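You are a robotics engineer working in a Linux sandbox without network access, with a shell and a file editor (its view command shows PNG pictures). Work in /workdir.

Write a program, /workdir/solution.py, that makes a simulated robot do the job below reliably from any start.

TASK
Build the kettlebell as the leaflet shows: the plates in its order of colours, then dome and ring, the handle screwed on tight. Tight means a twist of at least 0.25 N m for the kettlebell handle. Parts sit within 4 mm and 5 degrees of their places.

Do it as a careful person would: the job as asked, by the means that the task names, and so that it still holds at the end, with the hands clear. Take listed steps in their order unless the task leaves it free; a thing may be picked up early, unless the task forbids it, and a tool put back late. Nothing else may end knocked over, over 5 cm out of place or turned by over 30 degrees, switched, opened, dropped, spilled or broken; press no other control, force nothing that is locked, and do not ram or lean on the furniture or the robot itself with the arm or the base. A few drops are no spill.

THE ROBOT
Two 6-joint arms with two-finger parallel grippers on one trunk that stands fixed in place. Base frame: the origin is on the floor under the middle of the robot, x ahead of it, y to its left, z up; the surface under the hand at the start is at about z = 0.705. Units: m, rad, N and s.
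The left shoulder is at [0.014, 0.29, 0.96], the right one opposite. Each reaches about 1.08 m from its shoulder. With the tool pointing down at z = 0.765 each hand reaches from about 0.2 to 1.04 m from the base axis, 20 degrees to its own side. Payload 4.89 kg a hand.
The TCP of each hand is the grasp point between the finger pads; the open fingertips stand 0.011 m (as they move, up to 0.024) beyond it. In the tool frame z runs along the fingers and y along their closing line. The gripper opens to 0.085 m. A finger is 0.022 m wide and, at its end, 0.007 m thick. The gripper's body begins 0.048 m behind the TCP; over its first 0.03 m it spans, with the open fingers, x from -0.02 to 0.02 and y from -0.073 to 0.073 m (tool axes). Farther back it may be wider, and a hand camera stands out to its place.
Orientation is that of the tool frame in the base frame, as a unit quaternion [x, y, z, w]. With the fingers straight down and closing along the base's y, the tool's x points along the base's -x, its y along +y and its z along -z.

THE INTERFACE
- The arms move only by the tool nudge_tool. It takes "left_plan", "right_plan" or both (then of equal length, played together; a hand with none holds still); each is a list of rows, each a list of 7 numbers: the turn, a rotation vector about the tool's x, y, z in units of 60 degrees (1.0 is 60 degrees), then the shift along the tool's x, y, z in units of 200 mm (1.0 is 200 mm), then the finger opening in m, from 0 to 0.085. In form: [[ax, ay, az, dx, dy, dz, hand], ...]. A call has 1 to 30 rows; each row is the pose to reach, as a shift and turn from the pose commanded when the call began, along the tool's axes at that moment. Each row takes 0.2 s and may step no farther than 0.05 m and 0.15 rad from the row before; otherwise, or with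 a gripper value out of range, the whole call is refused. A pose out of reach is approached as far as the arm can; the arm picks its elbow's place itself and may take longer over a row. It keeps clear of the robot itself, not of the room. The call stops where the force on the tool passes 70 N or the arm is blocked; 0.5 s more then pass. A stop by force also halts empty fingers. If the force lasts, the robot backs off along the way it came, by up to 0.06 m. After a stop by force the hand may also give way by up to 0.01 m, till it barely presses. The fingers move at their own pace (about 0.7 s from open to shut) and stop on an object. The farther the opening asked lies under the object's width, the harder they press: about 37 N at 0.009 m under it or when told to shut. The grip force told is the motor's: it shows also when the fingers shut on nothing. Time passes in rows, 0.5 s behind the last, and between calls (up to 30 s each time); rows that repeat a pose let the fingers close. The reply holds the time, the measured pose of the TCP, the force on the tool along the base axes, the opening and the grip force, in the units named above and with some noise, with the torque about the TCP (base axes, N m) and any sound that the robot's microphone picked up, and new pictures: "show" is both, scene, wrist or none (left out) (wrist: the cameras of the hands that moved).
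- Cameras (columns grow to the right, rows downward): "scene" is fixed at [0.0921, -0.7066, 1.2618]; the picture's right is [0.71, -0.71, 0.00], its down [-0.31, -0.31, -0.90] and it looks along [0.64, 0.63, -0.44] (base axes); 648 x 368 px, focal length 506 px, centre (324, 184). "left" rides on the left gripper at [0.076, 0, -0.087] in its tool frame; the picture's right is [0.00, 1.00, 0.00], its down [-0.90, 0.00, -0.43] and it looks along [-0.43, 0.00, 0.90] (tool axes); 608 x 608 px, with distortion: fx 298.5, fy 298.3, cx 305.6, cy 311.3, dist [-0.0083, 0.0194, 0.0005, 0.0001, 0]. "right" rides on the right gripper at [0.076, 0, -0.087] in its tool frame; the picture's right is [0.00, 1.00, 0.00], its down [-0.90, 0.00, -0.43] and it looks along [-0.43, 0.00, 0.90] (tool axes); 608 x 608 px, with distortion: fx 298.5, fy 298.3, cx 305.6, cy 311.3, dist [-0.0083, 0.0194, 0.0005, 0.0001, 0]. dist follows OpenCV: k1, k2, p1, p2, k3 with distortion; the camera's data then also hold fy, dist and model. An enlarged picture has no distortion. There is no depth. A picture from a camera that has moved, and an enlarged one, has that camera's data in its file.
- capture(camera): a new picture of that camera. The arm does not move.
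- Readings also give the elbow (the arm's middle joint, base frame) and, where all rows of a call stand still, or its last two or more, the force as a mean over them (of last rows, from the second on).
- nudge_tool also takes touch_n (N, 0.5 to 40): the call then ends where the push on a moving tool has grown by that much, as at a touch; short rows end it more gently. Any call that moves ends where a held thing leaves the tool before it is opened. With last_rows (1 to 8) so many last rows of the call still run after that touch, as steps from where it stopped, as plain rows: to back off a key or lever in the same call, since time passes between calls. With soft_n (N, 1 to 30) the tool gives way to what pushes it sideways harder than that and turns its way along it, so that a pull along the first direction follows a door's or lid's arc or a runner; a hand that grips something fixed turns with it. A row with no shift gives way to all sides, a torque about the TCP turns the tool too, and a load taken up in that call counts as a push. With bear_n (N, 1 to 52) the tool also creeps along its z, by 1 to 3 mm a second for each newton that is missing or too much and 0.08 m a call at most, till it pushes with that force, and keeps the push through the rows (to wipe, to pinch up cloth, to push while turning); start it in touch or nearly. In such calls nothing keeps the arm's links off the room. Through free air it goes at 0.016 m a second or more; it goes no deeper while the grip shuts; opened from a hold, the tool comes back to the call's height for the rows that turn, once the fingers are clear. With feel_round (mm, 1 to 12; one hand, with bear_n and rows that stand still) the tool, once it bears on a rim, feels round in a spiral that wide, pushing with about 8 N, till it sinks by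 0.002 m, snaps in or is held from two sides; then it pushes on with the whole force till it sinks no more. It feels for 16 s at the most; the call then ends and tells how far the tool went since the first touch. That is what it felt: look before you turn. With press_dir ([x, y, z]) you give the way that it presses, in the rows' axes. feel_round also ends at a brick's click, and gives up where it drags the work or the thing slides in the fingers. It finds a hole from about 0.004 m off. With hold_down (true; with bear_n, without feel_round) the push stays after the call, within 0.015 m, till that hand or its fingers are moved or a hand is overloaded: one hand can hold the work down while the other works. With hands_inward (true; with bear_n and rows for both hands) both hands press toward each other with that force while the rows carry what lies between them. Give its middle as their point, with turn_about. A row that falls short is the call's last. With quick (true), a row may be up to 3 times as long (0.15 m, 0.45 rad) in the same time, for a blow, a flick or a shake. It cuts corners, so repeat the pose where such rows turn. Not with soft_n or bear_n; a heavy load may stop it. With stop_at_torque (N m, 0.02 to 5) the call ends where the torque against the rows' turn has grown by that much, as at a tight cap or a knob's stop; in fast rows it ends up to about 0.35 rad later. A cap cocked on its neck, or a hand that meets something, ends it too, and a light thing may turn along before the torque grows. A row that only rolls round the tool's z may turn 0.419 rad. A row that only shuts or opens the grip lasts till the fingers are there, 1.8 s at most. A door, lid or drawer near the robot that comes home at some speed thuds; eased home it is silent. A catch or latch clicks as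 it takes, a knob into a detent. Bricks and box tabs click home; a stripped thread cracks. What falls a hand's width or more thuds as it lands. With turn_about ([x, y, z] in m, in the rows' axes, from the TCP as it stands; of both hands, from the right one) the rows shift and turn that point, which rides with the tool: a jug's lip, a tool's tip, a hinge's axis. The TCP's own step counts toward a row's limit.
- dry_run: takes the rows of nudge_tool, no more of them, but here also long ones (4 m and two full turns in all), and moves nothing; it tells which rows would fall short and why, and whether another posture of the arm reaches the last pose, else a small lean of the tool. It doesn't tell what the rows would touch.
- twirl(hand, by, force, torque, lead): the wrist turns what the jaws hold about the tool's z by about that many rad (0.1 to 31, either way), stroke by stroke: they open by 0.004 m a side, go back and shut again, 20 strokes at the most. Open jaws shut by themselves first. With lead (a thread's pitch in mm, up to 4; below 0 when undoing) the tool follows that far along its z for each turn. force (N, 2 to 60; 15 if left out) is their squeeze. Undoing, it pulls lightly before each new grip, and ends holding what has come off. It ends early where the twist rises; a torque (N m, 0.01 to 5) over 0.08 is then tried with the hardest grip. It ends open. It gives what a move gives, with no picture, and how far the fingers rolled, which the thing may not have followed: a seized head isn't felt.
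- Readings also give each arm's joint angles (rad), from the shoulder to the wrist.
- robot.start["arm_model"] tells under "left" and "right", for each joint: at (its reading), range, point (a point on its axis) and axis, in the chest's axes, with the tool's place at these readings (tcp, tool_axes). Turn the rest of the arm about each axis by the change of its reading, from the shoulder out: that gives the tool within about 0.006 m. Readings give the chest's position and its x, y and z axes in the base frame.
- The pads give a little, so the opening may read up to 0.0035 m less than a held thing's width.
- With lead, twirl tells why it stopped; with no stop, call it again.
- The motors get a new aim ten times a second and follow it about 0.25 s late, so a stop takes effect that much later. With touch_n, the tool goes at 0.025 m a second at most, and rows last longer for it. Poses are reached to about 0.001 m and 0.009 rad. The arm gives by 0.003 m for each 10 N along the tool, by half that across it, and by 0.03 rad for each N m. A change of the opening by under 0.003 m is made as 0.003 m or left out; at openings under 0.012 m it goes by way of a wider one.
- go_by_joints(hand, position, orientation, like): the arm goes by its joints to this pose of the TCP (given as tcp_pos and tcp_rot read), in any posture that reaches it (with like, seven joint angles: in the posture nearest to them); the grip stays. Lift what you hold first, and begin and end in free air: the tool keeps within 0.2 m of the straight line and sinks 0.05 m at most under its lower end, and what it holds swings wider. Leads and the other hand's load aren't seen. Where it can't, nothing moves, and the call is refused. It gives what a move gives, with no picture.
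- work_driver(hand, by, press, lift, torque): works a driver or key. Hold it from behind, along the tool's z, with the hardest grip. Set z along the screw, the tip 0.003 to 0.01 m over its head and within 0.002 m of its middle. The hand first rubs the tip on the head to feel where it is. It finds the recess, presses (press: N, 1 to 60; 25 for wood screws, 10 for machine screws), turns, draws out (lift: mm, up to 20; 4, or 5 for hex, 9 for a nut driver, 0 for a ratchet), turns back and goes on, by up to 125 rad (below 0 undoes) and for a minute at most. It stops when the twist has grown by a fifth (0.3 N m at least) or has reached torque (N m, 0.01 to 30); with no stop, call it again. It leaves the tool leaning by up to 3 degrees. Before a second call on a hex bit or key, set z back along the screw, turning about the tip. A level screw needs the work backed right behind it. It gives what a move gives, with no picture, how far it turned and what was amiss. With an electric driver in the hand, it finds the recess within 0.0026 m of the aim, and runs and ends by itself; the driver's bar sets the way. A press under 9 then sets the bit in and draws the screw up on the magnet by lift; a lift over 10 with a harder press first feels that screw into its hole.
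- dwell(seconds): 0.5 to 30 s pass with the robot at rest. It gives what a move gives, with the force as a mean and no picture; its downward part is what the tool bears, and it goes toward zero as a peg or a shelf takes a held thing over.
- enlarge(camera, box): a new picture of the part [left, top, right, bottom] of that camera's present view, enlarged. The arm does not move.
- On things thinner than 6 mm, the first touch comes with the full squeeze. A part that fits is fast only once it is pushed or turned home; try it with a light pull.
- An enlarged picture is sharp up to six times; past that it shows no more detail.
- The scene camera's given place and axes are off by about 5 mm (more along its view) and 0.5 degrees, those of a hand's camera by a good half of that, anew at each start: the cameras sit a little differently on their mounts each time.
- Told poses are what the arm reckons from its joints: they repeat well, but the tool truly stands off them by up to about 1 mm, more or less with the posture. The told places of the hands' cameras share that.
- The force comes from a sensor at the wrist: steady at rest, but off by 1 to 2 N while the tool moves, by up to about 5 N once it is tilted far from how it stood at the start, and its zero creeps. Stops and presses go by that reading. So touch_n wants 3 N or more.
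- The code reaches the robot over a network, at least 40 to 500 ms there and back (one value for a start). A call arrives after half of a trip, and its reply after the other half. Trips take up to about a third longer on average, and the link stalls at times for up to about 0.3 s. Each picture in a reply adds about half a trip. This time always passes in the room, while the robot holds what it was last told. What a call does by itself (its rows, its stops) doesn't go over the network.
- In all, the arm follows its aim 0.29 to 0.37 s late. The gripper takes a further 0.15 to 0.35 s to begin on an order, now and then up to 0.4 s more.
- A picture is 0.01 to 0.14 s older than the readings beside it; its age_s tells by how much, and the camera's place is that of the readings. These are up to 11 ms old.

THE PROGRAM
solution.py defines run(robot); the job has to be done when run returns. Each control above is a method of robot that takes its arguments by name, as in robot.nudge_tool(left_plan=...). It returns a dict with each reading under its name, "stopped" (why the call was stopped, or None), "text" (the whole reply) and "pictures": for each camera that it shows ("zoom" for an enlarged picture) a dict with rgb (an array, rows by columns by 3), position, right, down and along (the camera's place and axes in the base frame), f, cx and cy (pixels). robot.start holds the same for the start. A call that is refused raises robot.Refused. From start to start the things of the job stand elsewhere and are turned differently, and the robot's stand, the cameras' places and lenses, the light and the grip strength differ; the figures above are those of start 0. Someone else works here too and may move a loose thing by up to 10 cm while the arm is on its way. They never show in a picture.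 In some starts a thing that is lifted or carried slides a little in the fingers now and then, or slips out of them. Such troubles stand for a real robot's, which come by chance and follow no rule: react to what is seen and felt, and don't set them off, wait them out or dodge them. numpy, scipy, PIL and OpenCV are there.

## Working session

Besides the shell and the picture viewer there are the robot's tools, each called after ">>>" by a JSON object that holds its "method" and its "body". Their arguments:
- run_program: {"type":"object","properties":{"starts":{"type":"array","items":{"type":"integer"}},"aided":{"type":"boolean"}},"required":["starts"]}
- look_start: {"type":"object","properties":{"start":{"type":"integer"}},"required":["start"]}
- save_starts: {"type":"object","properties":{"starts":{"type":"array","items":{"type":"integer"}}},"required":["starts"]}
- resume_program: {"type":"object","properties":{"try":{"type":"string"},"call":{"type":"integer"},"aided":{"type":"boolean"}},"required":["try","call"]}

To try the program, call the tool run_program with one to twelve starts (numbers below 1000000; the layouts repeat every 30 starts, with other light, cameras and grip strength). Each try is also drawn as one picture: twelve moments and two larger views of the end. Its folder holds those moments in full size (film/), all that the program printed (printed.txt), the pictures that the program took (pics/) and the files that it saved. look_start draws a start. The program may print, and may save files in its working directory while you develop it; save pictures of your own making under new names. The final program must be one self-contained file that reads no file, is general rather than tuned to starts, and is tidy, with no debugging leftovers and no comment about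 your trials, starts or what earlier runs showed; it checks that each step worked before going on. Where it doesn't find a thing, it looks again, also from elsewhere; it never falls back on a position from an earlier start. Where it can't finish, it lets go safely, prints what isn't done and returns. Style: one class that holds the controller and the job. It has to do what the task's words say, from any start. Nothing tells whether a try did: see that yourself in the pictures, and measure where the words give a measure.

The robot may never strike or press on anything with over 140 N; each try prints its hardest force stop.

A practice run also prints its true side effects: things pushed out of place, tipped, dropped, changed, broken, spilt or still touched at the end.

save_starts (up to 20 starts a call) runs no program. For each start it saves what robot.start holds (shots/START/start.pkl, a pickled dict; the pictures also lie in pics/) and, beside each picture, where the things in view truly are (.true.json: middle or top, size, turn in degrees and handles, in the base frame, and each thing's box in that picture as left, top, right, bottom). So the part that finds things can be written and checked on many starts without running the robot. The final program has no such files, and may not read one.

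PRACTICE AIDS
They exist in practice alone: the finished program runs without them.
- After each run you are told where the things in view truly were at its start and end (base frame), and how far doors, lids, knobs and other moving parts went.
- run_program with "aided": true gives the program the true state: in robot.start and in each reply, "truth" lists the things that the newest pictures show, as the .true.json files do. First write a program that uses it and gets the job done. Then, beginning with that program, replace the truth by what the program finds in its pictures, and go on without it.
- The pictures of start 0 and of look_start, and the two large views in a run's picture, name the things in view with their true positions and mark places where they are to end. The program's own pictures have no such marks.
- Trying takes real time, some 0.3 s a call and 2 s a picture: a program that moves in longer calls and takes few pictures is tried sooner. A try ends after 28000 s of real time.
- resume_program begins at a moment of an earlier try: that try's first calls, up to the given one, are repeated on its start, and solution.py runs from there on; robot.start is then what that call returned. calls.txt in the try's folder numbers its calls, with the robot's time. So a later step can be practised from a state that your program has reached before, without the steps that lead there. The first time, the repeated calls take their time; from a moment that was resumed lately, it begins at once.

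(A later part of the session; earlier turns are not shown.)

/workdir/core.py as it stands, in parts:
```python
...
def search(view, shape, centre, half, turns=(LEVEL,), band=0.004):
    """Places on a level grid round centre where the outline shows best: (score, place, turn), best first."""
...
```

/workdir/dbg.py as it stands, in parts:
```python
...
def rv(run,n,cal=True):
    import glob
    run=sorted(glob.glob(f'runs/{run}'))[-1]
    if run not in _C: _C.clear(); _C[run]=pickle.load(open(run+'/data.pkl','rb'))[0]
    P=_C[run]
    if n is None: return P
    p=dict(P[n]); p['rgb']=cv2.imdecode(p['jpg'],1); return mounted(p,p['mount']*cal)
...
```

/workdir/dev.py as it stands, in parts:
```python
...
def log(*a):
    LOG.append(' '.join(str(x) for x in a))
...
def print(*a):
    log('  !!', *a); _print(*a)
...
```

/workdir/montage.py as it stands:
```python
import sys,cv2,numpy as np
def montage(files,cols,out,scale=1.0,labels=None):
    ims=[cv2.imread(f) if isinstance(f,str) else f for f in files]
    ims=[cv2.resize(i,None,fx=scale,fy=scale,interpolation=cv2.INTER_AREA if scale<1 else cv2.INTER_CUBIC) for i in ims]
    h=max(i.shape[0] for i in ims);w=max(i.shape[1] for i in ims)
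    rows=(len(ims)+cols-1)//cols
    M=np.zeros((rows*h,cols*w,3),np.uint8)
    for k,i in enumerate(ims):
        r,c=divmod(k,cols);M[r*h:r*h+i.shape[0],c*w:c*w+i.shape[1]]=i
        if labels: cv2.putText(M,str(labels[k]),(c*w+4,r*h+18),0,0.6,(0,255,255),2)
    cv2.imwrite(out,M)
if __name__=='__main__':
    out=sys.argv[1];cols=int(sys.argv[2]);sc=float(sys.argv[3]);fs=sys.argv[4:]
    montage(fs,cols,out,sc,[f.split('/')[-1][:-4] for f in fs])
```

View /workdir/runs/019_start512/film.png

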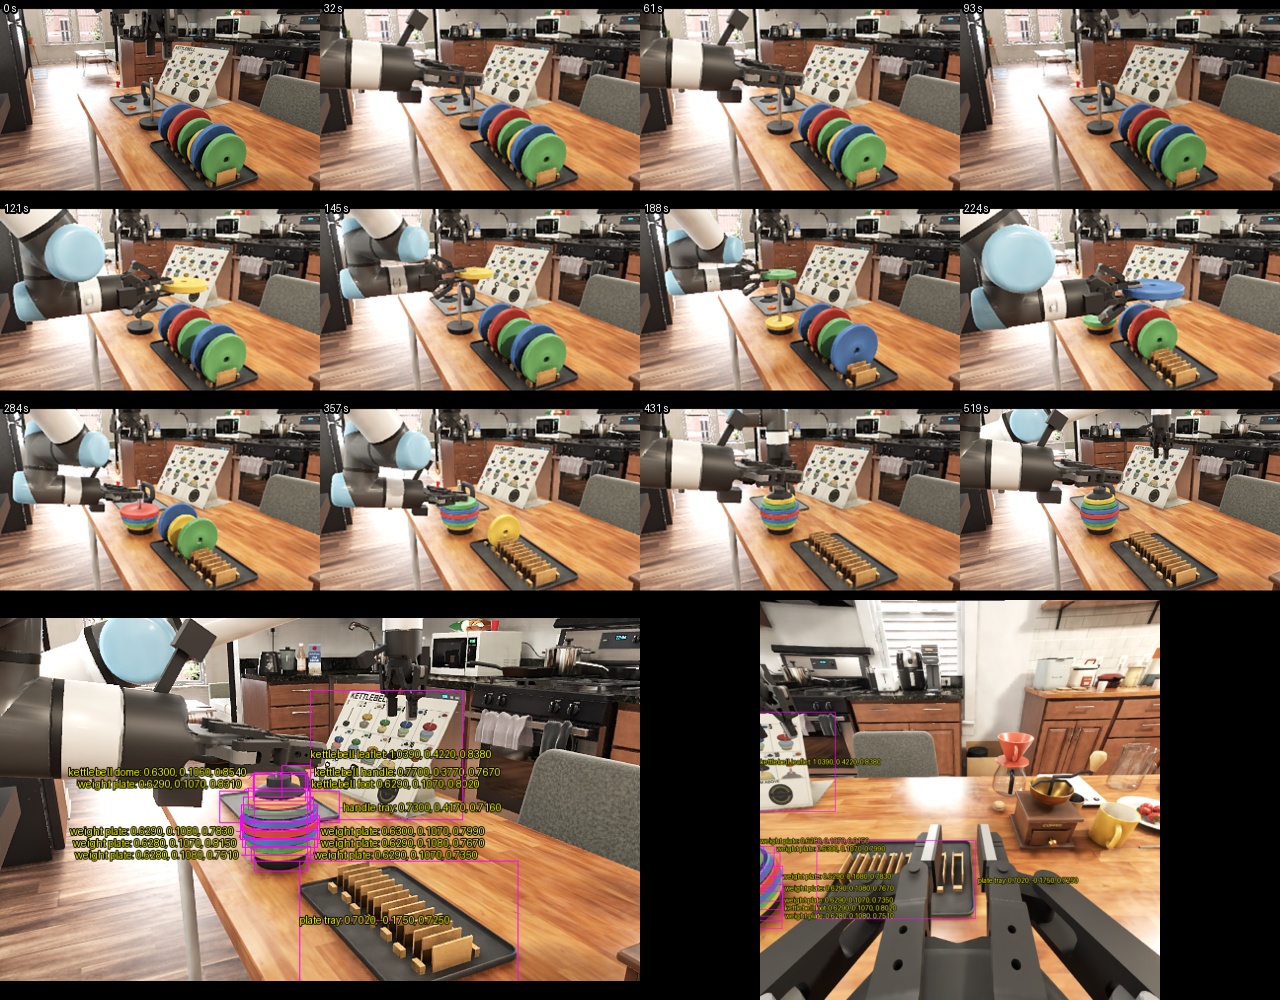

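```bash
cd /workdir && cat dbg.py pics.py; L=runs/019_start512/log.txt; sed -n '505,640p' $L | cut -c1-200 | grep -v 'fit spot' | head -70; python3 pics.py 0.7 019_start512:21,50,57,55 2>&1 | tail -2
```

```text
import pickle,time,numpy as np,cv2
from core import *
from montage import montage
np.set_printoptions(precision=4,suppress=True,linewidth=170)
def gains(pic):
    g=np.median(pic['rgb'][580:600,270:340].reshape(-1,3),0)+4; return (g.mean()/g).astype(np.float32)
def draw(found,R,t,size=400):
    out={}
    for e in found:
        k=id(e['view']['rgb'])
        if k not in out: out[k]=[cv2.resize(e['view']['rgb'][...,::-1].copy(),None,fx=2,fy=2,interpolation=cv2.INTER_CUBIC),[]]
        im,U=out[k]; uv=project(e['view'],e['points']@R.T+t); U.append(uv)
        for p,q,w in zip(uv,e['uv'],e['weight']):
            cv2.circle(im,tuple(np.round(p*2+0.5).astype(int).tolist()),1,(0,255,0),-1)
            if w>0: cv2.circle(im,tuple(np.round(q*2+0.5).astype(int).tolist()),1,(255,0,255),-1)
    res=[]
    for im,U in out.values():
        uv=np.vstack(U); lo=np.maximum((uv.min(0)*2-30).astype(int),0); hi=(uv.max(0)*2+30).astype(int)
        c=im[lo[1]:hi[1],lo[0]:hi[0]]
        if c.size==0: c=im
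        s=size/max(c.shape[:2]); res.append(cv2.resize(c,None,fx=s,fy=s,interpolation=cv2.INTER_AREA if s<1 else cv2.INTER_CUBIC))
    return res
def load(st):
    D,T=pickle.load(open(f'runs/010_start{st}/data.pkl','rb'))
    G={'left':gains(D[0][2]),'right':gains(D[1][2])}; M={'left':pickle.load(open(f'tmp/mount{st}.pkl','rb'))[:6],'right':np.zeros(6)}
    def V(k,cal=True): return mounted(dict(D[k][2],gains=G[D[k][1]]),M[D[k][1]]*cal)
    def tr(n): return [t for t in T.values() if n in t['name']]
    return D,V,tr
STS=(2,9,11,18,24,27)
def rv(run,n,cal=True):
    import glob
    run=sorted(glob.glob(f'runs/{run}'))[-1]
    if run not in _C: _C.clear(); _C[run]=pickle.load(open(run+'/data.pkl','rb'))[0]
    P=_C[run]
    if n is None: return P
    p=dict(P[n]); p['rgb']=cv2.imdecode(p['jpg'],1); return mounted(p,p['mount']*cal)
_C={}
import sys
from dbg import *
sc=float(sys.argv[1]); ims=[];lab=[]
for a in sys.argv[2:]:
    run,ids=a.split(':')
    for n in ids.split(','):
        ns=[int(n)] if n.isdigit() else [k for k,p in rv(run,None).items() if n in p['where']]
        for k in ns: ims.append(np.ascontiguousarray(rv(run,k)['rgb'][...,::-1])); lab.append(f'{run[-7:]} #{k}')
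montage(ims,min(len(ims),int(1700/(608*sc))),'tmp/a.png',sc,lab)
==== add_cap('ring',) after call 229; rod [0.6289 0.1046 0.    ] mounts [-3.7 -2.  -2.8  2.3 -0.8  1.4] [ 1.6 -0.4  1.1  2.4  1.  -0.2]
#230 [436] r travel<park_right<take_part<add_cap p [ 0.5    -0.3002  0.9997] F [-0.9 -2.  -0.5] M [ 0.08 -0.21  0.32] op 0.0238 q6 -0.016 
#231 [440] l travel<survey<survey_parts<take_part<add_cap p [0.675  0.3    1.1536] F [-0.3 -1.4  0.2] M [ 0.2  -0.05  0.03] op 0.0706 q6 -0.03 
#232 capture left survey<survey_parts<take_part<add_cap 
     search orange [(0.74, [0.992, 0.1]), (0.73, [0.996, 0.004])]
     search dark [(0.69, [0.772, 0.372]), (0.55, [0.772, 0.396])]
#233 [450] l travel<grip_part<take_part<add_cap p [0.8276 0.0806 0.9593] F [-0.6 -1.2  0. ] M [ 0.15 -0.09  0.01] op 0.0623 q6 0.257 
#234 [451] l grip_part<take_part<add_cap p [0.8817 0.0566 0.9331] F [-0.2 -1.7  0.1] M [ 0.24 -0.03  0.02] op 0.0623 q6 0.267 >> left hand out of reach, approached as far as the arm can: row 2 (row 2:
  !! Trouble with the ring: the left hand fell short.
#235 [452] l back_off p [0.8799 0.0574 0.9462] F [ 0.5 -1.7 -0.9] M [0.22 0.06 0.03] op 0.0623 q6 0.267 >> left hand out of reach, approached as far as the arm can: row 2 (row 2: joint 3 at its end (1
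#236 [456] l travel<view_rod<seated p [0.6283 0.1644 1.0321] F [ 0.8 -1.3 -1.3] M [0.14 0.14 0.01] op 0.0623 q6 1.714 
#237 enlarge left view_rod<seated 
     fit seated orange [0.6295 0.1043 0.8694] q=0.01
==== add_cap('ring',) after call 237; rod [0.6289 0.1046 0.    ] mounts [-3.7 -2.  -2.8  2.3 -0.8  1.4] [ 1.6 -0.4  1.1  2.4  1.  -0.2]
#238 [458] r travel<park_right<take_part<add_cap p [ 0.5001 -0.3     1.0008] F [-0.7 -2.2 -0.5] M [ 0.06 -0.19  0.35] op 0.0238 q6 -0.005 
#239 [461] l travel<survey<survey_parts<take_part<add_cap p [0.6739 0.3004 1.1547] F [-0.5 -2.  -1. ] M [ 0.29 -0.09  0.04] op 0.0623 q6 -0.026 
#240 capture left survey<survey_parts<take_part<add_cap 
     search orange [(0.74, [0.992, 0.1]), (0.73, [0.996, 0.004])]
     search dark [(0.74, [0.772, 0.372]), (0.53, [0.772, 0.396])]
#241 [470] l travel<grip_part<take_part<add_cap p [0.8539 0.1458 0.9603] F [ 0.  -0.6 -0.6] M [0.08 0.02 0.01] op 0.0623 q6 0.175 
#242 [472] l grip_part<take_part<add_cap p [0.9112 0.1265 0.9263] F [ 0.7 -0.9 -0.3] M [0.14 0.1  0.02] op 0.0623 q6 0.185 >> left hand out of reach, approached as far as the arm can: row 3 (row 3: jo
  !! Trouble with the ring: the left hand fell short.
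#243 [472] l back_off p [0.9102 0.1274 0.9409] F [ 0.1 -1.6  0.1] M [ 0.22 -0.01  0.02] op 0.0623 q6 0.183 >> left hand out of reach, approached as far as the arm can: row 2 (row 2: joint 3 at its end
#244 [473] l travel<view_rod<seated p [0.9087 0.1281 0.9497] F [ 0.1 -1.3  0.1] M [0.16 0.02 0.01] op 0.0623 q6 0.183 >> left hand out of reach, approached as far as the arm can: row 1 (row 1: joint 3
  !! Trouble with the ring: the left hand fell short.
#245 [474] l back_off p [0.9069 0.1289 0.9632] F [ 0.6 -1.1 -0.2] M [0.16 0.1  0.02] op 0.0623 q6 0.182 >> left hand out of reach, approached as far as the arm can: row 2 (row 2: joint 3 at its end (1
#246 [478] l travel<view_rod<seated p [0.6284 0.1653 1.0324] F [ 0.6 -1.7  0. ] M [ 0.21  0.07 -0.02] op 0.0623 q6 1.705 
#247 enlarge left view_rod<seated 
     fit seated orange [0.6289 0.1046 0.869 ] q=0.00
==== add_cap('ring',) after call 247; rod [0.6289 0.1046 0.    ] mounts [-3.7 -2.  -2.8  2.3 -0.8  1.4] [ 1.6 -0.4  1.1  2.4  1.  -0.2]
#248 [480] r travel<park_right<take_part<add_cap p [ 0.4998 -0.3002  0.9999] F [-0.8 -2.  -0.4] M [ 0.07 -0.17  0.33] op 0.0238 q6 -0.016 
#249 [484] l travel<survey<survey_parts<take_part<add_cap p [0.6736 0.3001 1.1541] F [ 0.  -2.   0.7] M [0.27 0.01 0.06] op 0.0623 q6 -0.023 
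#250 capture left survey<survey_parts<take_part<add_cap 
     search orange [(0.73, [0.996, 0.004]), (0.7, [0.992, 0.1])]
     search dark [(0.74, [0.772, 0.372]), (0.52, [0.776, 0.376])]
#251 [493] l travel<grip_part<take_part<add_cap p [0.8281 0.0799 0.9596] F [ 0.  -0.8 -0.4] M [ 0.09 -0.02  0.06] op 0.0623 q6 0.257 
#252 [494] l grip_part<take_part<add_cap p [0.8819 0.0564 0.9325] F [ 0.2 -0.3 -0.2] M [0.05 0.02 0.02] op 0.0623 q6 0.267 >> left hand out of reach, approached as far as the arm can: row 2 (row 2: jo
  !! Trouble with the ring: the left hand fell short.
#253 [495] l back_off p [0.8801 0.0568 0.9472] F [ 0.3 -1.7 -0.8] M [0.23 0.04 0.  ] op 0.0623 q6 0.265 >> left hand out of reach, approached as far as the arm can: row 2 (row 2: joint 3 at its end (1
#254 [499] l travel<view_rod<seated p [0.6285 0.1644 1.0324] F [ 1.5 -1.6 -0.3] M [ 0.21  0.19 -0.03] op 0.0623 q6 1.71 
#255 enlarge left view_rod<seated 
     fit seated orange [0.6289 0.1046 0.869 ] q=0.00
==== add_cap('ring',) after call 255; rod [0.6289 0.1046 0.    ] mounts [-3.7 -2.  -2.8  2.3 -0.8  1.4] [ 1.6 -0.4  1.1  2.4  1.  -0.2]
#256 [500] r travel<park_right<take_part<add_cap p [ 0.4999 -0.3004  0.9997] F [-0.9 -1.6 -0.4] M [ 0.06 -0.2   0.27] op 0.0238 q6 -0.016 
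#257 [504] l travel<survey<survey_parts<take_part<add_cap p [0.6734 0.3006 1.1545] F [-0.5 -0.9  0.2] M [ 0.11 -0.04  0.01] op 0.0623 q6 -0.023 
#258 capture left survey<survey_parts<take_part<add_cap 
     search orange [(0.76, [0.992, 0.1]), (0.75, [0.992, 0.096])]
     search dark [(0.77, [0.772, 0.372]), (0.52, [0.772, 0.396])]
#259 [512] l travel<grip_part<take_part<add_cap p [0.8536 0.1454 0.9593] F [-0.2 -1.4 -0.5] M [ 0.18 -0.03  0.01] op 0.0623 q6 0.178 
#260 [514] l grip_part<take_part<add_cap p [0.9106 0.1263 0.9256] F [ 0.4 -1.2 -0.5] M [0.15 0.05 0.03] op 0.0623 q6 0.188 >> left hand out of reach, approached as far as the arm can: row 3 (row 3: jo
  !! Trouble with the ring: the left hand fell short.
#261 [515] l back_off p [0.9091 0.127  0.9402] F [ 0.4 -0.9 -0.2] M [0.12 0.06 0.02] op 0.0623 q6 0.178 >> left hand out of reach, approached as far as the arm can: row 2 (row 2: joint 3 at its end (1
#262 [516] l travel<view_rod<seated p [0.9076 0.1276 0.9499] F [-0.5 -1.  -0.4] M [ 0.12 -0.09  0.03] op 0.0623 q6 0.178 >> left hand out of reach, approached as far as the arm can: row 1 (row 1: join
  !! Trouble with the ring: the left hand fell short.
  !! Not done: the ring and all the steps after it.
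#263 [517] l back_off<clear_hands p [0.9053 0.1284 0.9624] F [ 1.2 -1.3 -0.1] M [0.18 0.16 0.01] op 0.0623 q6 0.176 >> left hand out of reach, approached as far as the arm can: row 2 (row 2: joint 3 a
#264 [518] r travel<park_right<clear_hands p [ 0.4999 -0.3001  0.9996] F [-0.9 -2.2 -0.4] M [ 0.07 -0.2   0.37] op 0.0238 q6 -0.005 
#265 [519] l travel<clear_hands p [0.9041 0.1293 0.9726] F [-0.4 -1.6 -0.5] M [ 0.22 -0.04  0.03] op 0.0623 q6 0.176 >> left hand out of reach, approached as far as the arm can: row 1 (row 1: joint 3 
  !! The hands could not be drawn back fully: the left hand fell short.
```

View /workdir/tmp/a.png

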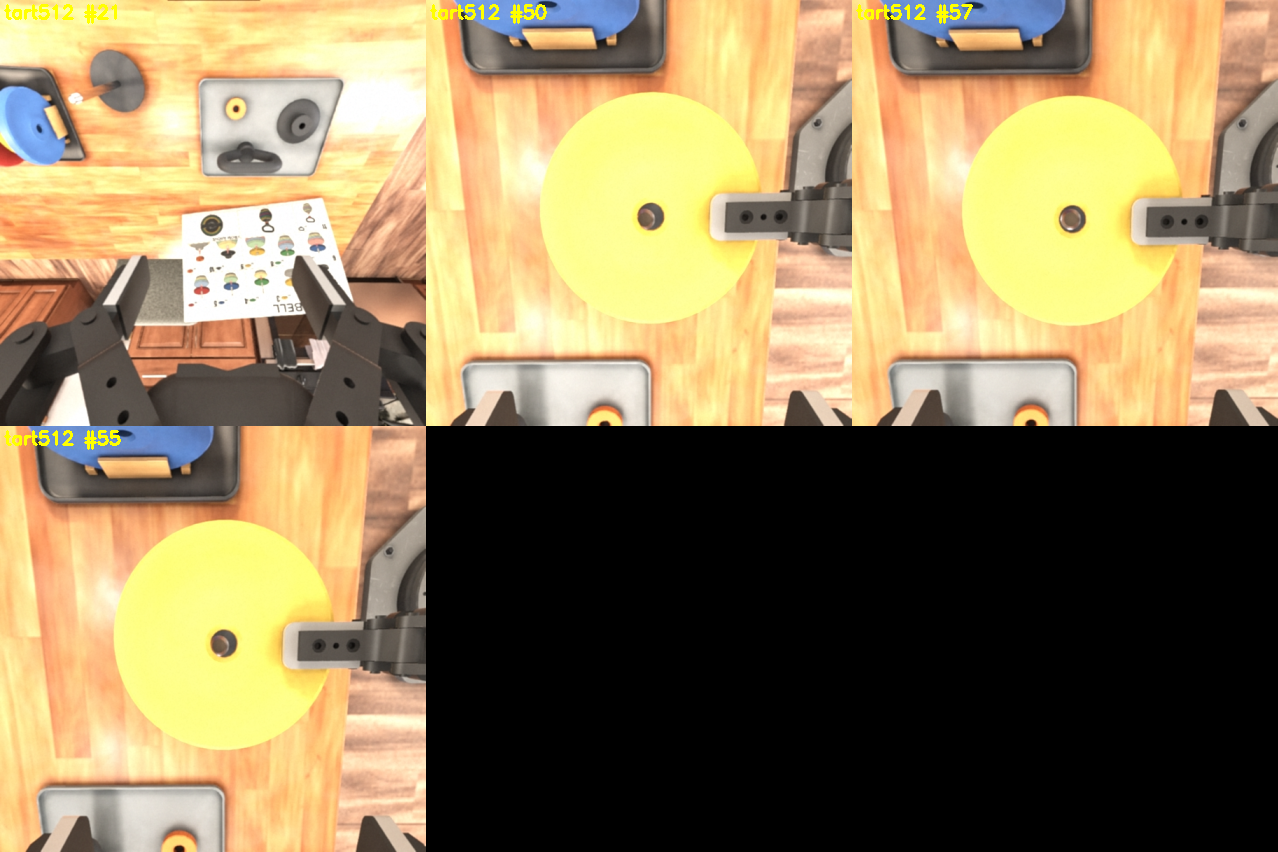

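```bash
cd /workdir && grep -B9 -A3 '!! Trouble' runs/019_start21/log.txt | cut -c1-330; echo; echo =====; awk "/==== add_cap\('ring/{f=1} /==== add_handle/{exit} f{print}" runs/019_start895/log.txt | grep -v 'fit spot' | cut -c1-250
```

```text
     fit spot dark [0.5688 0.2012 1.5672] q=0.43
#222 [521] l travel<grip_part<take_part<add_handle p [0.8521 0.2436 0.9605] F [0.9 0.5 0.7] M [-0.06  0.1   0.02] op 0.0621 q6 -1.281 
#223 [522] l grip_part<take_part<add_handle p [0.8528 0.2444 0.8807] F [0.1 0.7 1.1] M [-0.09 -0.01  0.04] op 0.0621 q6 -1.281 
#224 capture left grip_part<take_part<add_handle 
     fit grip_part dark [0.8548 0.2444 1.8046] q=0.80
#225 [527] l ease<grip_part<take_part<add_handle p [0.8551 0.2442 0.8122] F [0.  0.2 1.2] M [-0.03 -0.02  0.03] op 0.0621 q6 -1.286 
#226 [529] l set_fingers<grasp<grip_part<take_part<add_handle p [0.8551 0.2442 0.8124] F [0.2 0.6 1.8] M [-0.11  0.09  0.03] op 0.0235 q6 -1.286 
#227 [531] l take_part<add_handle p [0.8551 0.2445 0.8523] F [ 0.4  0.7 -4.5] M [-0.09  0.04  0.01] op 0.0235 q6 -1.286 
#228 [532] l take_part<add_handle p [0.8551 0.2442 0.9444] F [0.3 1.4 0.5] M [-0.2   0.   -0.01] op 0.0 q6 -1.286 >> stopped in row 4 (left hand): the held thing left the tool; the commanded pose is now the measured one
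  !! Trouble with setting on the handle: the left hand was stopped on its way.
#229 [534] l set_fingers<back_off p [0.8551 0.2442 0.9445] F [0.9 0.9 0.4] M [-0.11  0.11 -0.01] op 0.0248 q6 -1.286 
#230 [536] l back_off p [0.8554 0.2441 1.0301] F [ 0.7  1.  -0.3] M [-0.14  0.09  0.  ] op 0.0248 q6 -1.286 
==== add_handle() after call 230; rod [ 0.767  -0.0153  0.    ] mounts [ 1.3 -1.3  2.7 -4.5  0.5  0.9] [ 0.8 -0.5  0.9  0.9 -2.3 -1.7]

=====
==== add_cap('ring',) after call 200; rod [0.7981 0.0377 0.    ] mounts [-1.6  5.2  0.4  5.5  1.  -0.8] [ 1.1 -2.1  3.6 -0.2 -0.8 -0.7]
#201 [465] r travel<park_right<take_part<add_cap p [ 0.5002 -0.3006  0.9998] F [-2.9  1.4 -1. ] M [-0.1  -0.21 -0.18] op 0.0238 q6 -0.01 
#202 [469] l travel<survey<survey_parts<take_part<add_cap p [0.6752 0.2999 1.1544] F [ 0.1  0.  -0.1] M [-0.02  0.    0.01] op 0.0706 q6 -0.023 
#203 capture left survey<survey_parts<take_part<add_cap 
     search orange [(1.0, [0.812, 0.212]), (0.57, [0.852, 0.104])]
     search dark [(0.84, [0.912, 0.22]), (0.63, [0.912, 0.224])]
#204 [479] l travel<grip_part<take_part<add_cap p [0.8147 0.2113 0.9595] F [ 0.  -0.2  0.5] M [0.03 0.   0.01] op 0.0624 q6 -0.778 
#205 [480] l grip_part<take_part<add_cap p [0.8145 0.2131 0.8799] F [ 0.6 -0.3  0.6] M [0.07 0.07 0.01] op 0.0624 q6 -0.78 
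#206 [484] l ease<grip_part<take_part<add_cap p [0.816  0.2124 0.8095] F [ 0.3 -0.4  0.7] M [0.05 0.04 0.01] op 0.0624 q6 -0.777 
#207 capture left grip_part<take_part<add_cap 
     fit grip_part orange [0.8163 0.2147 0.0074] q=0.77
#208 [489] l ease<grip_part<take_part<add_cap p [0.816  0.2147 0.7331] F [ 0.3 -0.3  0.5] M [0.05 0.03 0.03] op 0.0624 q6 -0.78 
#209 [491] l set_fingers<grasp<grip_part<take_part<add_cap p [0.816  0.2147 0.7334] F [ 0.5 -0.3  0.5] M [0.05 0.07 0.03] op 0.0421 q6 -0.78 
#210 [492] l take_part<add_cap p [0.8162 0.2147 0.773 ] F [ 0.1 -0.7 -0.1] M [0.09 0.   0.  ] op 0.0421 q6 -0.78 
#211 [494] l take_part<add_cap p [0.8164 0.2145 0.8642] F [ 0.1 -0.6 -0.5] M [0.09 0.   0.02] op 0.0421 q6 -0.78 
#212 [498] l travel<view_rod<watch_rod<add_cap p [0.8067 0.1511 1.0004] F [ 0.4 -0.5 -0.5] M [0.07 0.05 0.  ] op 0.0043 q6 0.648 >> heard: thud | stopped in row 14 (left hand): the held thing left the tool; the commanded pose is now the measured one
  !! Trouble with the ring: the left hand was stopped on its way.
#213 [499] l set_fingers<back_off p [0.8067 0.1511 1.0006] F [ 0.3 -0.7 -0.3] M [ 0.11  0.04 -0.01] op 0.025 q6 0.646 
#214 [501] l back_off p [0.8064 0.151  1.0298] F [ 0.1 -0.9 -0.7] M [ 0.13  0.   -0.02] op 0.025 q6 0.646 
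#215 [504] l travel<view_rod<seated p [0.7987 0.0995 1.0321] F [ 0.2 -0.6 -0.1] M [0.09 0.04 0.  ] op 0.025 q6 1.765 
#216 enlarge left view_rod<seated 
     fit seated orange [0.7976 0.0387 0.8685] q=0.03
==== add_cap('ring',) after call 216; rod [0.7981 0.0377 0.    ] mounts [-1.6  5.2  0.4  5.5  1.  -0.8] [ 1.1 -2.1  3.6 -0.2 -0.8 -0.7]
#217 [506] r travel<park_right<take_part<add_cap p [ 0.4998 -0.3003  1.0001] F [-3.3  2.2 -0.6] M [-0.13 -0.16 -0.26] op 0.0238 q6 -0.01 
#218 [510] l travel<survey<survey_parts<take_part<add_cap p [0.6757 0.3001 1.1543] F [-0.2 -0.5  0.1] M [ 0.07 -0.04  0.04] op 0.025 q6 -0.024 
#219 capture left survey<survey_parts<take_part<add_cap 
     search orange [(1.0, [0.872, 0.248]), (0.55, [0.852, 0.1])]
     search dark [(0.82, [0.912, 0.22]), (0.62, [0.916, 0.224])]
#220 [520] l travel<grip_part<take_part<add_cap p [0.8713 0.2504 0.9604] F [ 0.2 -0.4  0.1] M [0.05 0.03 0.01] op 0.062 q6 -0.131 
#221 [522] l grip_part<take_part<add_cap p [0.8718 0.2508 0.8804] F [ 0.5 -0.6  0.2] M [0.1  0.06 0.02] op 0.062 q6 -0.133 
#222 [526] l ease<grip_part<take_part<add_cap p [0.8718 0.2505 0.8086] F [ 0.4 -0.4  0.3] M [0.07 0.04 0.02] op 0.062 q6 -0.131 
#223 capture left grip_part<take_part<add_cap 
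     fit grip_part orange [ 0.8727  0.2504 -0.0083] q=0.71
#224 [530] l ease<grip_part<take_part<add_cap p [0.8735 0.2499 0.7366] F [-0.7 -0.3  0.7] M [ 0.03 -0.09  0.04] op 0.062 q6 -0.131 >> stopped in row 6 (left hand): the force on the tool changed by as much as was asked; the commanded pose now lies on 
  !! Trouble with the ring: the left hand was stopped on its way.
#225 [536] l back_off p [0.8734 0.2497 1.0298] F [-0.1  0.   0.1] M [ 0.   -0.03  0.  ] op 0.062 q6 -0.129 
#226 [540] l travel<view_rod<seated p [0.7986 0.1    1.0327] F [ 0.2 -0.4 -0.7] M [0.05 0.03 0.  ] op 0.062 q6 1.761 
#227 enlarge left view_rod<seated 
     fit seated orange [0.7976 0.0382 0.8666] q=0.01
==== add_cap('ring',) after call 227; rod [0.7981 0.0377 0.    ] mounts [-1.6  5.2  0.4  5.5  1.  -0.8] [ 1.1 -2.1  3.6 -0.2 -0.8 -0.7]
#228 [542] r travel<park_right<take_part<add_cap p [ 0.4998 -0.3003  1.0001] F [-3.1  1.8 -1.3] M [-0.1  -0.26 -0.21] op 0.0238 q6 -0.01 
#229 [546] l travel<survey<survey_parts<take_part<add_cap p [0.6751 0.2991 1.1547] F [-0.6  0.  -0.3] M [ 0.   -0.1   0.03] op 0.062 q6 -0.021 
#230 capture left survey<survey_parts<take_part<add_cap 
     search orange [(1.0, [0.872, 0.248]), (0.56, [0.852, 0.104])]
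     search dark [(0.82, [0.912, 0.22]), (0.62, [0.912, 0.224])]
#231 [555] l travel<grip_part<take_part<add_cap p [0.8721 0.2482 0.9591] F [-0.1 -0.3  0.3] M [ 0.06 -0.02 -0.01] op 0.062 q6 -0.129 
#232 [557] l grip_part<take_part<add_cap p [0.8726 0.2487 0.8803] F [ 0.4 -0.3  0.1] M [0.06 0.03 0.  ] op 0.062 q6 -0.129 
#233 [561] l ease<grip_part<take_part<add_cap p [0.8721 0.2485 0.8087] F [ 0.  -0.2  0. ] M [0.06 0.   0.02] op 0.062 q6 -0.133 
#234 capture left grip_part<take_part<add_cap 
     fit grip_part orange [0.8724 0.2503 0.0121] q=0.72
#235 [565] l ease<grip_part<take_part<add_cap p [0.8734 0.2504 0.7363] F [ 0.5 -1.   6.1] M [ 0.05 -0.24 -0.01] op 0.062 q6 -0.124 
#236 [568] l set_fingers<grasp<grip_part<take_part<add_cap p [0.8732 0.2504 0.7364] F [-1.4 -1.6  6.1] M [ 0.03 -0.37 -0.04] op 0.0421 q6 -0.124 
#237 [570] l take_part<add_cap p [0.8729 0.2504 0.7734] F [-0.5 -0.7 -0.7] M [ 0.09 -0.09 -0.01] op 0.0421 q6 -0.124 
#238 [571] l take_part<add_cap p [0.8725 0.2504 0.8647] F [-0.3 -0.5 -0.3] M [ 0.07 -0.06 -0.02] op 0.0421 q6 -0.124 
#239 [576] l travel<view_rod<watch_rod<add_cap p [0.7984 0.1    1.0316] F [ 0.  -0.4 -0.4] M [ 0.05 -0.03  0.  ] op 0.0421 q6 1.761 
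#240 enlarge left view_rod<watch_rod<add_cap 
     fit top_seen dark [0.7972 0.0382] q=1.00
     search pale [(0.96, [0.7981, 0.0377])]
     fit tip_seen pale [0.7981 0.0377] q=0.99
#241 [578] l add_cap p [0.798  0.0373 0.9416] F [ 0.  -0.7 -0.2] M [0.1  0.   0.01] op 0.0421 q6 1.885 
#242 capture left set_on_rod<add_cap 
     fit top_seen dark [0.7976 0.0381] q=0.82
     fit held_place orange [ 0.0001 -0.0006 -0.0014 -0.0037] q=0.74
#243 [580] l set_on_rod<add_cap p [0.7993 0.0388 0.9333] F [-0.1 -0.4  0.3] M [ 0.06 -0.01  0.03] op 0.0421 q6 1.883 
#244 [583] l lower_on_rod<set_on_rod<add_cap p [0.7984 0.0377 0.8965] F [ 0.2 -0.6  1.3] M [ 0.1  -0.01  0.03] op 0.0421 q6 1.883 >> stopped in row 4 (left hand): the force on the tool changed by as much as was asked; the commanded pose now lies on t
#245 [584] l set_fingers<add_cap p [0.7983 0.0377 0.8965] F [-0.1 -0.5  0.6] M [ 0.08 -0.01  0.02] op 0.0616 q6 1.883 
#246 [587] l travel<view_rod<seated p [0.7983 0.1001 1.0321] F [-0.1 -0.8 -0.3] M [ 0.13 -0.05  0.  ] op 0.0616 q6 1.761 
#247 enlarge left view_rod<seated 
     fit seated orange [0.7977 0.0384 0.8751] q=0.98
```

```bash
cd /workdir && cat > slips.py <<'E'
import glob,re,sys,numpy as np
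for f in sorted(glob.glob('runs/*/log.txt')):
    run=f.split('/')[1]
    if int(run[:3])<int(sys.argv[1]): continue
    L=open(f).read().split('\n'); out=[]; rod=None; first=False; step=''
    for l in L:
        if l.startswith('===='):
            step=l.split()[1]; m=re.search(r'rod \[(.*?)\]',l); rod=np.array(m.group(1).split(),float) if m else None; first=True
        if 'fit centre_plate' in l and first:
            x=np.array(re.search(r'\[(.*?)\]',l).group(1).split(),float); first=False
            e=(x[:2]-rod[:2])*1000
            if np.hypot(*e)>4.5: out.append(f'{step[10:-3]}{e.round(0)}z{x[2]:.3f}{l[-6:]}')
        if 'fit held_place' in l and first:
            x=np.array(re.search(r'\[(.*?)\]',l).group(1).split(),float); first=False
            if np.abs(x[:3]).max()>0.0035 or abs(x[3])>0.05: out.append(f'{step}{(x[:3]*1000).round(0)} lean{x[3]:.2f}')
        if 'left the tool' in l: out.append('LEFT-TOOL '+step)
    if out: print(run,out)
E
python3 slips.py 12; sed -n '/#230 \[/,/#245 /p' runs/019_start21/log.txt | grep -v 'fit spot' | cut -c1-200
```

```text
012_start2 ["'yellow[  1. -27.]z0.922q=0.92", 'add_handle()[ 3.  4. -3.] lean0.00']
012_start23 ["add_cap('dome',)[-2. -1. -1.] lean-0.06", 'add_handle()[ 1.  4. -4.] lean0.01']
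012_start27 ["'yellow[-6. -1.]z0.923q=0.93", "'yellow[-7. -0.]z0.924q=0.92", "add_cap('dome',)[-2. -0. -1.] lean-0.05"]
013_start13 ['add_handle()[-1.  0. -8.] lean-0.01']
013_start18 ["'green[-5. -1.]z0.921q=0.93"]
013_start25 ["'blue[-12.  -3.]z0.921q=0.89"]
013_start26 ["'yellow[  6. -25.]z0.923q=0.93", "'blue[  6. -32.]z0.921q=0.66", "'yellow[  3. -50.]z0.922q=0.58", "add_cap('dome',)[-0. -0. -4.] lean0.02"]
013_start29 ['add_handle()[ 0.  0. -6.] lean-0.02']
013_start5 ["'green[3. 4.]z0.922q=0.86", "add_cap('dome',)[-1.  1. -4.] lean0.00"]
017_start0 ['add_handle()[-4.  0. -1.] lean-0.01']
017_start1 ["'red[-1. -5.]z0.923q=0.88"]
017_start14 ["'blue[ 2. -4.]z0.922q=0.76", "'red[ -1. -14.]z0.923q=0.73"]
017_start22 ["add_cap('ring',)[-0. -1.  1.] lean-0.05"]
017_start4 ["'green[  8. -46.]z0.921q=0.66", "'red[6. 0.]z0.921q=0.87", 'add_handle()[-3.  0. -6.] lean-0.02']
017_start9 ["'red[ -3. -12.]z0.923q=0.90"]
019_start133 ["'green[  5. -31.]z0.922q=0.66"]
019_start19 ["'yellow[-12.  11.]z0.924q=0.94"]
019_start20 ["'green[-2. -9.]z0.920q=0.80", "'blue[ -1. -34.]z0.921q=0.67"]
019_start21 ["'green[-2.  6.]z0.922q=0.85", "add_cap('dome',)[-1.  0. -5.] lean0.00", 'LEFT-TOOL add_handle()']
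019_start268 ["'green[  1. -37.]z0.921q=0.66"]
019_start476 ["'yellow[  2. -38.]z0.923q=0.69", "'green[  4. -43.]z0.920q=0.62", "'blue[  0. -34.]z0.920q=0.69"]
019_start512 ["'yellow[-14.  48.]z0.918q=0.12", "'yellow[-15.  45.]z0.915q=0.18", "'red[-2. -7.]z0.922q=0.78", "'green[-4. -4.]z0.923q=0.89"]
019_start895 ["'blue[  3. -32.]z0.921q=0.67", "LEFT-TOOL add_cap('ring',)"]
#230 [536] l back_off p [0.8554 0.2441 1.0301] F [ 0.7  1.  -0.3] M [-0.14  0.09  0.  ] op 0.0248 q6 -1.286 
==== add_handle() after call 230; rod [ 0.767  -0.0153  0.    ] mounts [ 1.3 -1.3  2.7 -4.5  0.5  0.9] [ 0.8 -0.5  0.9  0.9 -2.3 -1.7]
#231 [543] l travel<view_rod<watch_rod<add_handle p [0.7652 0.0454 1.032 ] F [0.8 1.4 1.3] M [-0.16  0.11  0.  ] op 0.0248 q6 1.841 
#232 enlarge left view_rod<watch_rod<add_handle 
     fit top_seen orange [ 0.7665 -0.0144] q=1.00
     search pale [(1.0, [0.767, -0.0153])]
     fit tip_seen pale [ 0.7671 -0.0152] q=0.99
#233 [545] r travel<park_right<take_part<add_handle p [ 0.5    -0.3003  0.9998] F [0.4 0.1 0. ] M [-0.01  0.07  0.03] op 0.0235 q6 -0.014 
#234 [549] l travel<survey<survey_parts<take_part<add_handle p [0.6745 0.2995 1.1551] F [1.  0.1 0.5] M [ 0.    0.14 -0.01] op 0.0248 q6 -0.019 
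#235 capture left survey<survey_parts<take_part<add_handle 
     search dark [(0.75, [0.848, 0.244]), (0.69, [0.848, 0.24])]
#236 [559] l travel<grip_part<take_part<add_handle p [0.8467 0.2441 0.9592] F [0.6 0.8 1.2] M [-0.11  0.07  0.02] op 0.0599 q6 -1.262 
#237 [560] l grip_part<take_part<add_handle p [0.8478 0.245  0.8808] F [1.  0.8 1.1] M [-0.11  0.13  0.  ] op 0.0599 q6 -1.267 
#238 capture left grip_part<take_part<add_handle 
     fit grip_part dark [0.8501 0.2454 1.826 ] q=0.80
#239 [565] l ease<grip_part<take_part<add_handle p [0.8506 0.2455 0.8129] F [0.4 0.6 1. ] M [-0.08  0.04  0.03] op 0.0599 q6 -1.267 
#240 [567] l set_fingers<grasp<grip_part<take_part<add_handle p [0.8506 0.2455 0.8129] F [0.  0.8 0.9] M [-0.18 -0.01  0.01] op 0.0235 q6 -1.271 
#241 [569] l take_part<add_handle p [0.8507 0.2456 0.8527] F [ 0.6  1.3 -4.4] M [-0.2   0.06  0.01] op 0.0235 q6 -1.271 
#242 [571] l take_part<add_handle p [0.8507 0.2449 0.9437] F [-0.1  0.3 -4.4] M [-0.04 -0.04 -0.01] op 0.0235 q6 -1.269 
#243 [577] l travel<add_handle p [ 0.7675 -0.016   1.027 ] F [ 1.   1.3 -4. ] M [-0.18  0.16 -0.01] op 0.0235 q6 2.164 
#244 [580] r travel<view_rod<watch_rod<add_handle p [ 0.5805 -0.0522  0.9887] F [0.4 0.2 0. ] M [-0.03  0.04  0.01] op 0.0235 q6 0.068 
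#245 enlarge right view_rod<watch_rod<add_handle 
```

```bash
cd /workdir && cat > expo.py <<'E'
import glob,sys
from dbg import *
for r in sorted(glob.glob('runs/*/data.pkl')):
    run=r.split('/')[1]
    if int(run[:3])<16: continue
    P=rv(run,None); o=[]
    for key in ('survey<survey_parts','survey<survey_rack','centre_plate'):
        k=[k for k,p in P.items() if key in p['where']][0]; v=rv(run,k); im=v['rgb'][:350]
        o.append(f"clip{(im.max(2)>=252).mean():.2f} med{np.median(im.reshape(-1,3),0).astype(int)}")
    print(run.ljust(13),*o,v['gains'].round(2))
E
python3 expo.py; ls shots | wc -l
```

```text
016_start18   clip0.11 med[227 174 112] clip0.02 med[206 146  98] clip0.41 med[247 188 110] [0.93 0.97 1.12]
016_start25   clip0.02 med[171 129 105] clip0.08 med[191 141 108] clip0.00 med[200 139  92] [1.04 1.02 0.95]
017_start0    clip0.23 med[230 171 133] clip0.12 med[220 161 116] clip0.00 med[218 168 111] [1.04 1.01 0.96]
017_start1    clip0.00 med[172 127  98] clip0.02 med[181 129  95] clip0.00 med[197 148  97] [1.06 1.01 0.94]
017_start10   clip0.02 med[213 158 114] clip0.10 med[216 144  94] clip0.26 med[238 173 109] [0.95 1.   1.05]
017_start12   clip0.44 med[246 183 128] clip0.09 med[205 139  94] clip0.11 med[227 161  98] [0.97 1.01 1.02]
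017_start14   clip0.09 med[230 173 125] clip0.00 med[168 123  90] clip0.54 med[253 188 121] [0.98 1.01 1.01]
017_start16   clip0.00 med[144  99  74] clip0.01 med[140  90  64] clip0.00 med[173 112  74] [0.98 1.01 1.01]
017_start22   clip0.00 med[121  90  68] clip0.01 med[140  89  60] clip0.00 med[129  87  57] [1.03 0.99 0.99]
017_start4    clip0.00 med[218 166 117] clip0.33 med[236 169 115] clip0.00 med[214 159  98] [0.94 1.01 1.06]
017_start6    clip0.00 med[203 144 103] clip0.05 med[200 133  89] clip0.00 med[191 134  85] [1.   0.99 1.  ]
017_start7    clip0.00 med[157 114  84] clip0.01 med[154 104  72] clip0.07 med[217 146  88] [0.95 0.99 1.06]
017_start8    clip0.01 med[216 161 114] clip0.01 med[189 137  98] clip0.00 med[200 146  94] [1.01 1.01 0.98]
017_start9    clip0.00 med[173 126  98] clip0.00 med[168 115  83] clip0.00 med[205 149  98] [1.02 1.02 0.97]
018_start15   clip0.00 med[192 139 102] clip0.00 med[170 116  79] clip0.00 med[191 134  86] [1.   1.02 0.98]
018_start17   clip0.00 med[166 113  81] clip0.22 med[228 146 100] clip0.00 med[180 129  84] [0.97 1.01 1.01]
019_start133  clip0.05 med[211 164 119] clip0.03 med[195 133  92] clip0.00 med[211 156 101] [1.02 1.   0.98]
019_start19   clip0.00 med[208 158 115] clip0.07 med[207 149 105] clip0.18 med[233 171 109] [1.01 1.01 0.99]
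019_start20   clip0.00 med[171 131 100] clip0.06 med[180 126  95] clip0.00 med[173 124  77] [1.06 1.01 0.94]
019_start21   clip0.00 med[189 135  98] clip0.05 med[211 153 110] clip0.00 med[214 157  98] [0.97 1.   1.03]
019_start268  clip0.00 med[138  95  71] clip0.01 med[148  95  64] clip0.00 med[175 115  73] [0.99 1.01 0.99]
019_start28   clip0.06 med[203 156 120] clip0.17 med[208 138  96] clip0.00 med[207 151 101] [1.02 1.01 0.97]
019_start341  clip0.00 med[219 171 127] clip0.43 med[245 181 127] clip0.27 med[241 187 124] [1.01 1.   0.98]
019_start476  clip0.00 med[193 134  94] clip0.06 med[214 142  93] clip0.01 med[217 163  96] [0.99 0.99 1.01]
019_start512  clip0.71 med[254 225 155] clip0.12 med[225 163 109] clip0.64 med[254 209 137] [0.94 1.   1.07]
019_start659  clip0.05 med[216 167 126] clip0.51 med[252 191 136] clip0.00 med[215 165 111] [0.95 1.   1.05]
019_start724  clip0.00 med[162 118  84] clip0.14 med[212 148 104] clip0.00 med[165 119  75] [1.01 1.01 0.98]
019_start895  clip0.01 med[172 131 101] clip0.00 med[153 109  79] clip0.00 med[195 137  86] [1.01 1.01 0.98]
30
```

```bash
cd /workdir && for r in 019_start476 017_start4 019_start133; do echo $r; grep -A2 'enlarge left centre_plate' runs/$r/log.txt | grep -v '^--' | paste - - - | awk '{$2=$3=$4=""; print}' | cut -c1-170 | head -9; done; python3 - <<'E'
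import re
for r in ['019_start476','017_start4','019_start133']:
    L=open(f'/workdir/runs/{r}/log.txt').read().split('\n')
    print(r,[l.split()[0] for i,l in enumerate(L) if 'enlarge left centre_plate' in l and float(L[i+2].split('q=')[1])<0.7])
E
```

```text
019_start476
#39    search yellow [(0.81, [0.7162, -0.0722]), (0.15, [0.7282, -0.0662])] fit centre_plate yellow [ 0.7154 -0.0714 0.9227] q=0.69
#41    search yellow [(0.97, [0.7162, -0.0332]), (0.16, [0.7282, -0.0362])] fit centre_plate yellow [ 0.7133 -0.0335 0.9221] q=0.94
#59    search green [(0.72, [0.716, -0.0781]), (0.14, [0.737, -0.0661])] fit centre_plate green [ 0.7173 -0.0761 0.9203] q=0.62
#61    search green [(0.97, [0.713, -0.0331]), (0.18, [0.731, -0.0241])] fit centre_plate green [ 0.7127 -0.0338 0.9192] q=0.93
#79    search blue [(0.72, [0.713, -0.066]), (0.16, [0.728, -0.084])] fit centre_plate blue [ 0.7134 -0.0671 0.9202] q=0.69
#81    search blue [(0.94, [0.71, -0.033]), (0.16, [0.731, -0.042])] fit centre_plate blue [ 0.7121 -0.0335 0.9195] q=0.83
#83    search blue [(0.94, [0.713, -0.033]), (0.17, [0.728, -0.033])] fit centre_plate blue [ 0.7135 -0.0327 0.9201] q=0.87
#101    search red [(0.94, [0.7128, -0.033]), (0.15, [0.7158, 0.036])] fit centre_plate red [ 0.7106 -0.0334 0.9229] q=0.82
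#103    search red [(0.93, [0.7128, -0.036]), (0.16, [0.7458, 0.0])] fit centre_plate red [ 0.7128 -0.0335 0.9229] q=0.83
017_start4
#39    TRUTH plate0.111[0.73, -0.024, 0.921] y-80 t1 search yellow [(0.9, [0.7316, -0.0243]), (0.21, [0.7196, 0.0357])] fit centre_plate yellow [ 0.73 -0.0236 0.9226] q=0
#41    TRUTH plate0.111[0.729, -0.026, 0.921] y-81 t1 search yellow [(0.94, [0.7286, -0.0273]), (0.24, [0.7196, 0.0327])] fit centre_plate yellow [ 0.7287 -0.025 0.9226] 
#59    TRUTH plate0.127[0.736, -0.071, 0.921] y-95 t1 search green [(0.69, [0.7372, -0.0694]), (0.2, [0.7432, -0.0724])] fit centre_plate green [ 0.7364 -0.0707 0.9207] q
#61    TRUTH plate0.127[0.728, -0.025, 0.92] y-95 t1 search green [(0.97, [0.7282, -0.0244]), (0.15, [0.7432, -0.0154])] fit centre_plate green [ 0.7279 -0.0244 0.9201] q
#79    TRUTH plate0.139[0.729, -0.023, 0.921] y-80 t1 search blue [(0.96, [0.7282, -0.0244]), (0.16, [0.7132, 0.0506])] fit centre_plate blue [ 0.7291 -0.0226 0.9213] q=0
#81    TRUTH plate0.139[0.728, -0.025, 0.921] y-81 t1 search blue [(0.97, [0.7282, -0.0244]), (0.15, [0.7582, 0.0056])] fit centre_plate blue [ 0.7287 -0.0245 0.9214] q=0
#99    TRUTH plate0.145[0.734, -0.025, 0.921] y-80 t1 search red [(0.97, [0.7312, -0.0243]), (0.24, [0.7432, -0.0273])] fit centre_plate red [ 0.7337 -0.024 0.9213] q=0.8
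#101    TRUTH plate0.145[0.728, -0.025, 0.921] y-80 t1 search red [(0.97, [0.7252, -0.0243]), (0.14, [0.7462, -0.0063])] fit centre_plate red [ 0.7279 -0.024 0.9217] q=0.
#119    TRUTH plate0.139[0.726, -0.024, 0.921] y-80 t1 search blue [(0.96, [0.7281, -0.0213]), (0.16, [0.7251, 0.0507])] fit centre_plate blue [ 0.7265 -0.0235 0.921 ] q=
019_start133
#40    search yellow [(0.9, [0.6834, 0.0018]), (0.21, [0.7074, -0.0012])] fit centre_plate yellow [ 0.6838 -0.0007 0.9241] q=0.94
#58    search green [(0.94, [0.6798, -0.0014]), (0.15, [0.6708, 0.0646])] fit centre_plate green [ 0.6826 -0.001 0.9215] q=0.80
#76    search blue [(0.94, [0.6796, -0.0014]), (0.16, [0.6796, 0.0706])] fit centre_plate blue [ 0.681 -0.0009 0.9222] q=0.72
#78    search blue [(0.95, [0.6826, -0.0014]), (0.14, [0.6976, 0.0016])] fit centre_plate blue [ 0.6822 -0.0021 0.9218] q=0.78
#96    search red [(0.94, [0.6825, -0.0014]), (0.15, [0.6975, 0.0016])] fit centre_plate red [ 0.6822 -0.0011 0.9232] q=0.87
#114    search blue [(0.94, [0.6794, -0.0015]), (0.14, [0.6794, 0.0705])] fit centre_plate blue [ 0.6798 -0.0012 0.9215] q=0.72
#116    search blue [(0.94, [0.6824, -0.0015]), (0.15, [0.6974, -0.0015])] fit centre_plate blue [ 0.6823 -0.002 0.9217] q=0.74
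#134    search green [(0.79, [0.6855, -0.0315]), (0.19, [0.7005, -0.0465])] fit centre_plate green [ 0.687 -0.0325 0.9223] q=0.66
#136    search green [(0.94, [0.6795, -0.0015]), (0.17, [0.6975, -0.0135])] fit centre_plate green [ 0.6818 -0.0013 0.9216] q=0.76
019_start476 ['#39', '#59', '#79']
017_start4 ['#59']
019_start133 ['#134']
```

```bash
cd /workdir && python3 pics.py 0.6 019_start476:39,59,79 017_start4:59 019_start133:134 019_start19:centre_plate 2>&1 | tail -2; python3 pics.py 0.55 019_start476:39,59,79 017_start4:59 019_start133:134; sed -n '/^#49 /,/^#59 /p' runs/019_start476/log.txt | cut -c1-180
```

```text
#49 [115] r travel<take_plate<add_plate p [ 0.5551 -0.437   0.8998] F [-3.9  1.1  2.7] M [-0.08  0.34 -0.28] op 0.0236 q6 -0.112 
#50 [120] r ease<take_plate<add_plate p [ 0.5779 -0.4372  0.7935] F [-3.7  1.   2.4] M [-0.06  0.3  -0.27] op 0.0236 q6 -0.099 
#51 enlarge right take_plate<add_plate 
     fit take_plate green [0.0034 0.0047] q=0.96
#52 [124] r take_plate<add_plate p [ 0.6502 -0.443   0.7823] F [-5.7  1.2  2.8] M [-0.09  0.22 -0.25] op 0.0236 q6 -0.086 
#53 [126] r set_fingers<grasp<take_plate<add_plate p [ 0.6501 -0.4425  0.7821] F [-4.2  3.7  2. ] M [ 0.06  0.17 -0.15] op 0.016 q6 -0.079 
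#54 [128] r take_plate<add_plate p [ 0.6502 -0.4424  0.8314] F [-3.5  1.7 -2.5] M [-0.02  0.48 -0.29] op 0.016 q6 -0.084 
#55 [130] r take_plate<add_plate p [ 0.6492 -0.4423  0.9605] F [-4.1  0.9 -2.9] M [-0.07  0.4  -0.27] op 0.016 q6 -0.084 
#56 [133] r add_plate p [ 0.6575 -0.4427  0.9493] F [-4.5  1.5 -1.9] M [ 0.13  0.69 -0.38] op 0.016 q6 -1.56 
#57 enlarge left view_rod<watch_rod<add_plate 
     fit top_seen yellow [ 0.7118 -0.0329] q=1.00
     search pale [(0.64, [0.7132, -0.0332])]
     fit tip_seen pale [ 0.713  -0.0331] q=0.80
#58 [137] r centre_plate<add_plate p [ 0.6571 -0.0328  0.9205] F [-4.2  1.5 -2.4] M [ 0.13  0.61 -0.37] op 0.016 q6 -1.581 
#59 enlarge left centre_plate<add_plate 
```

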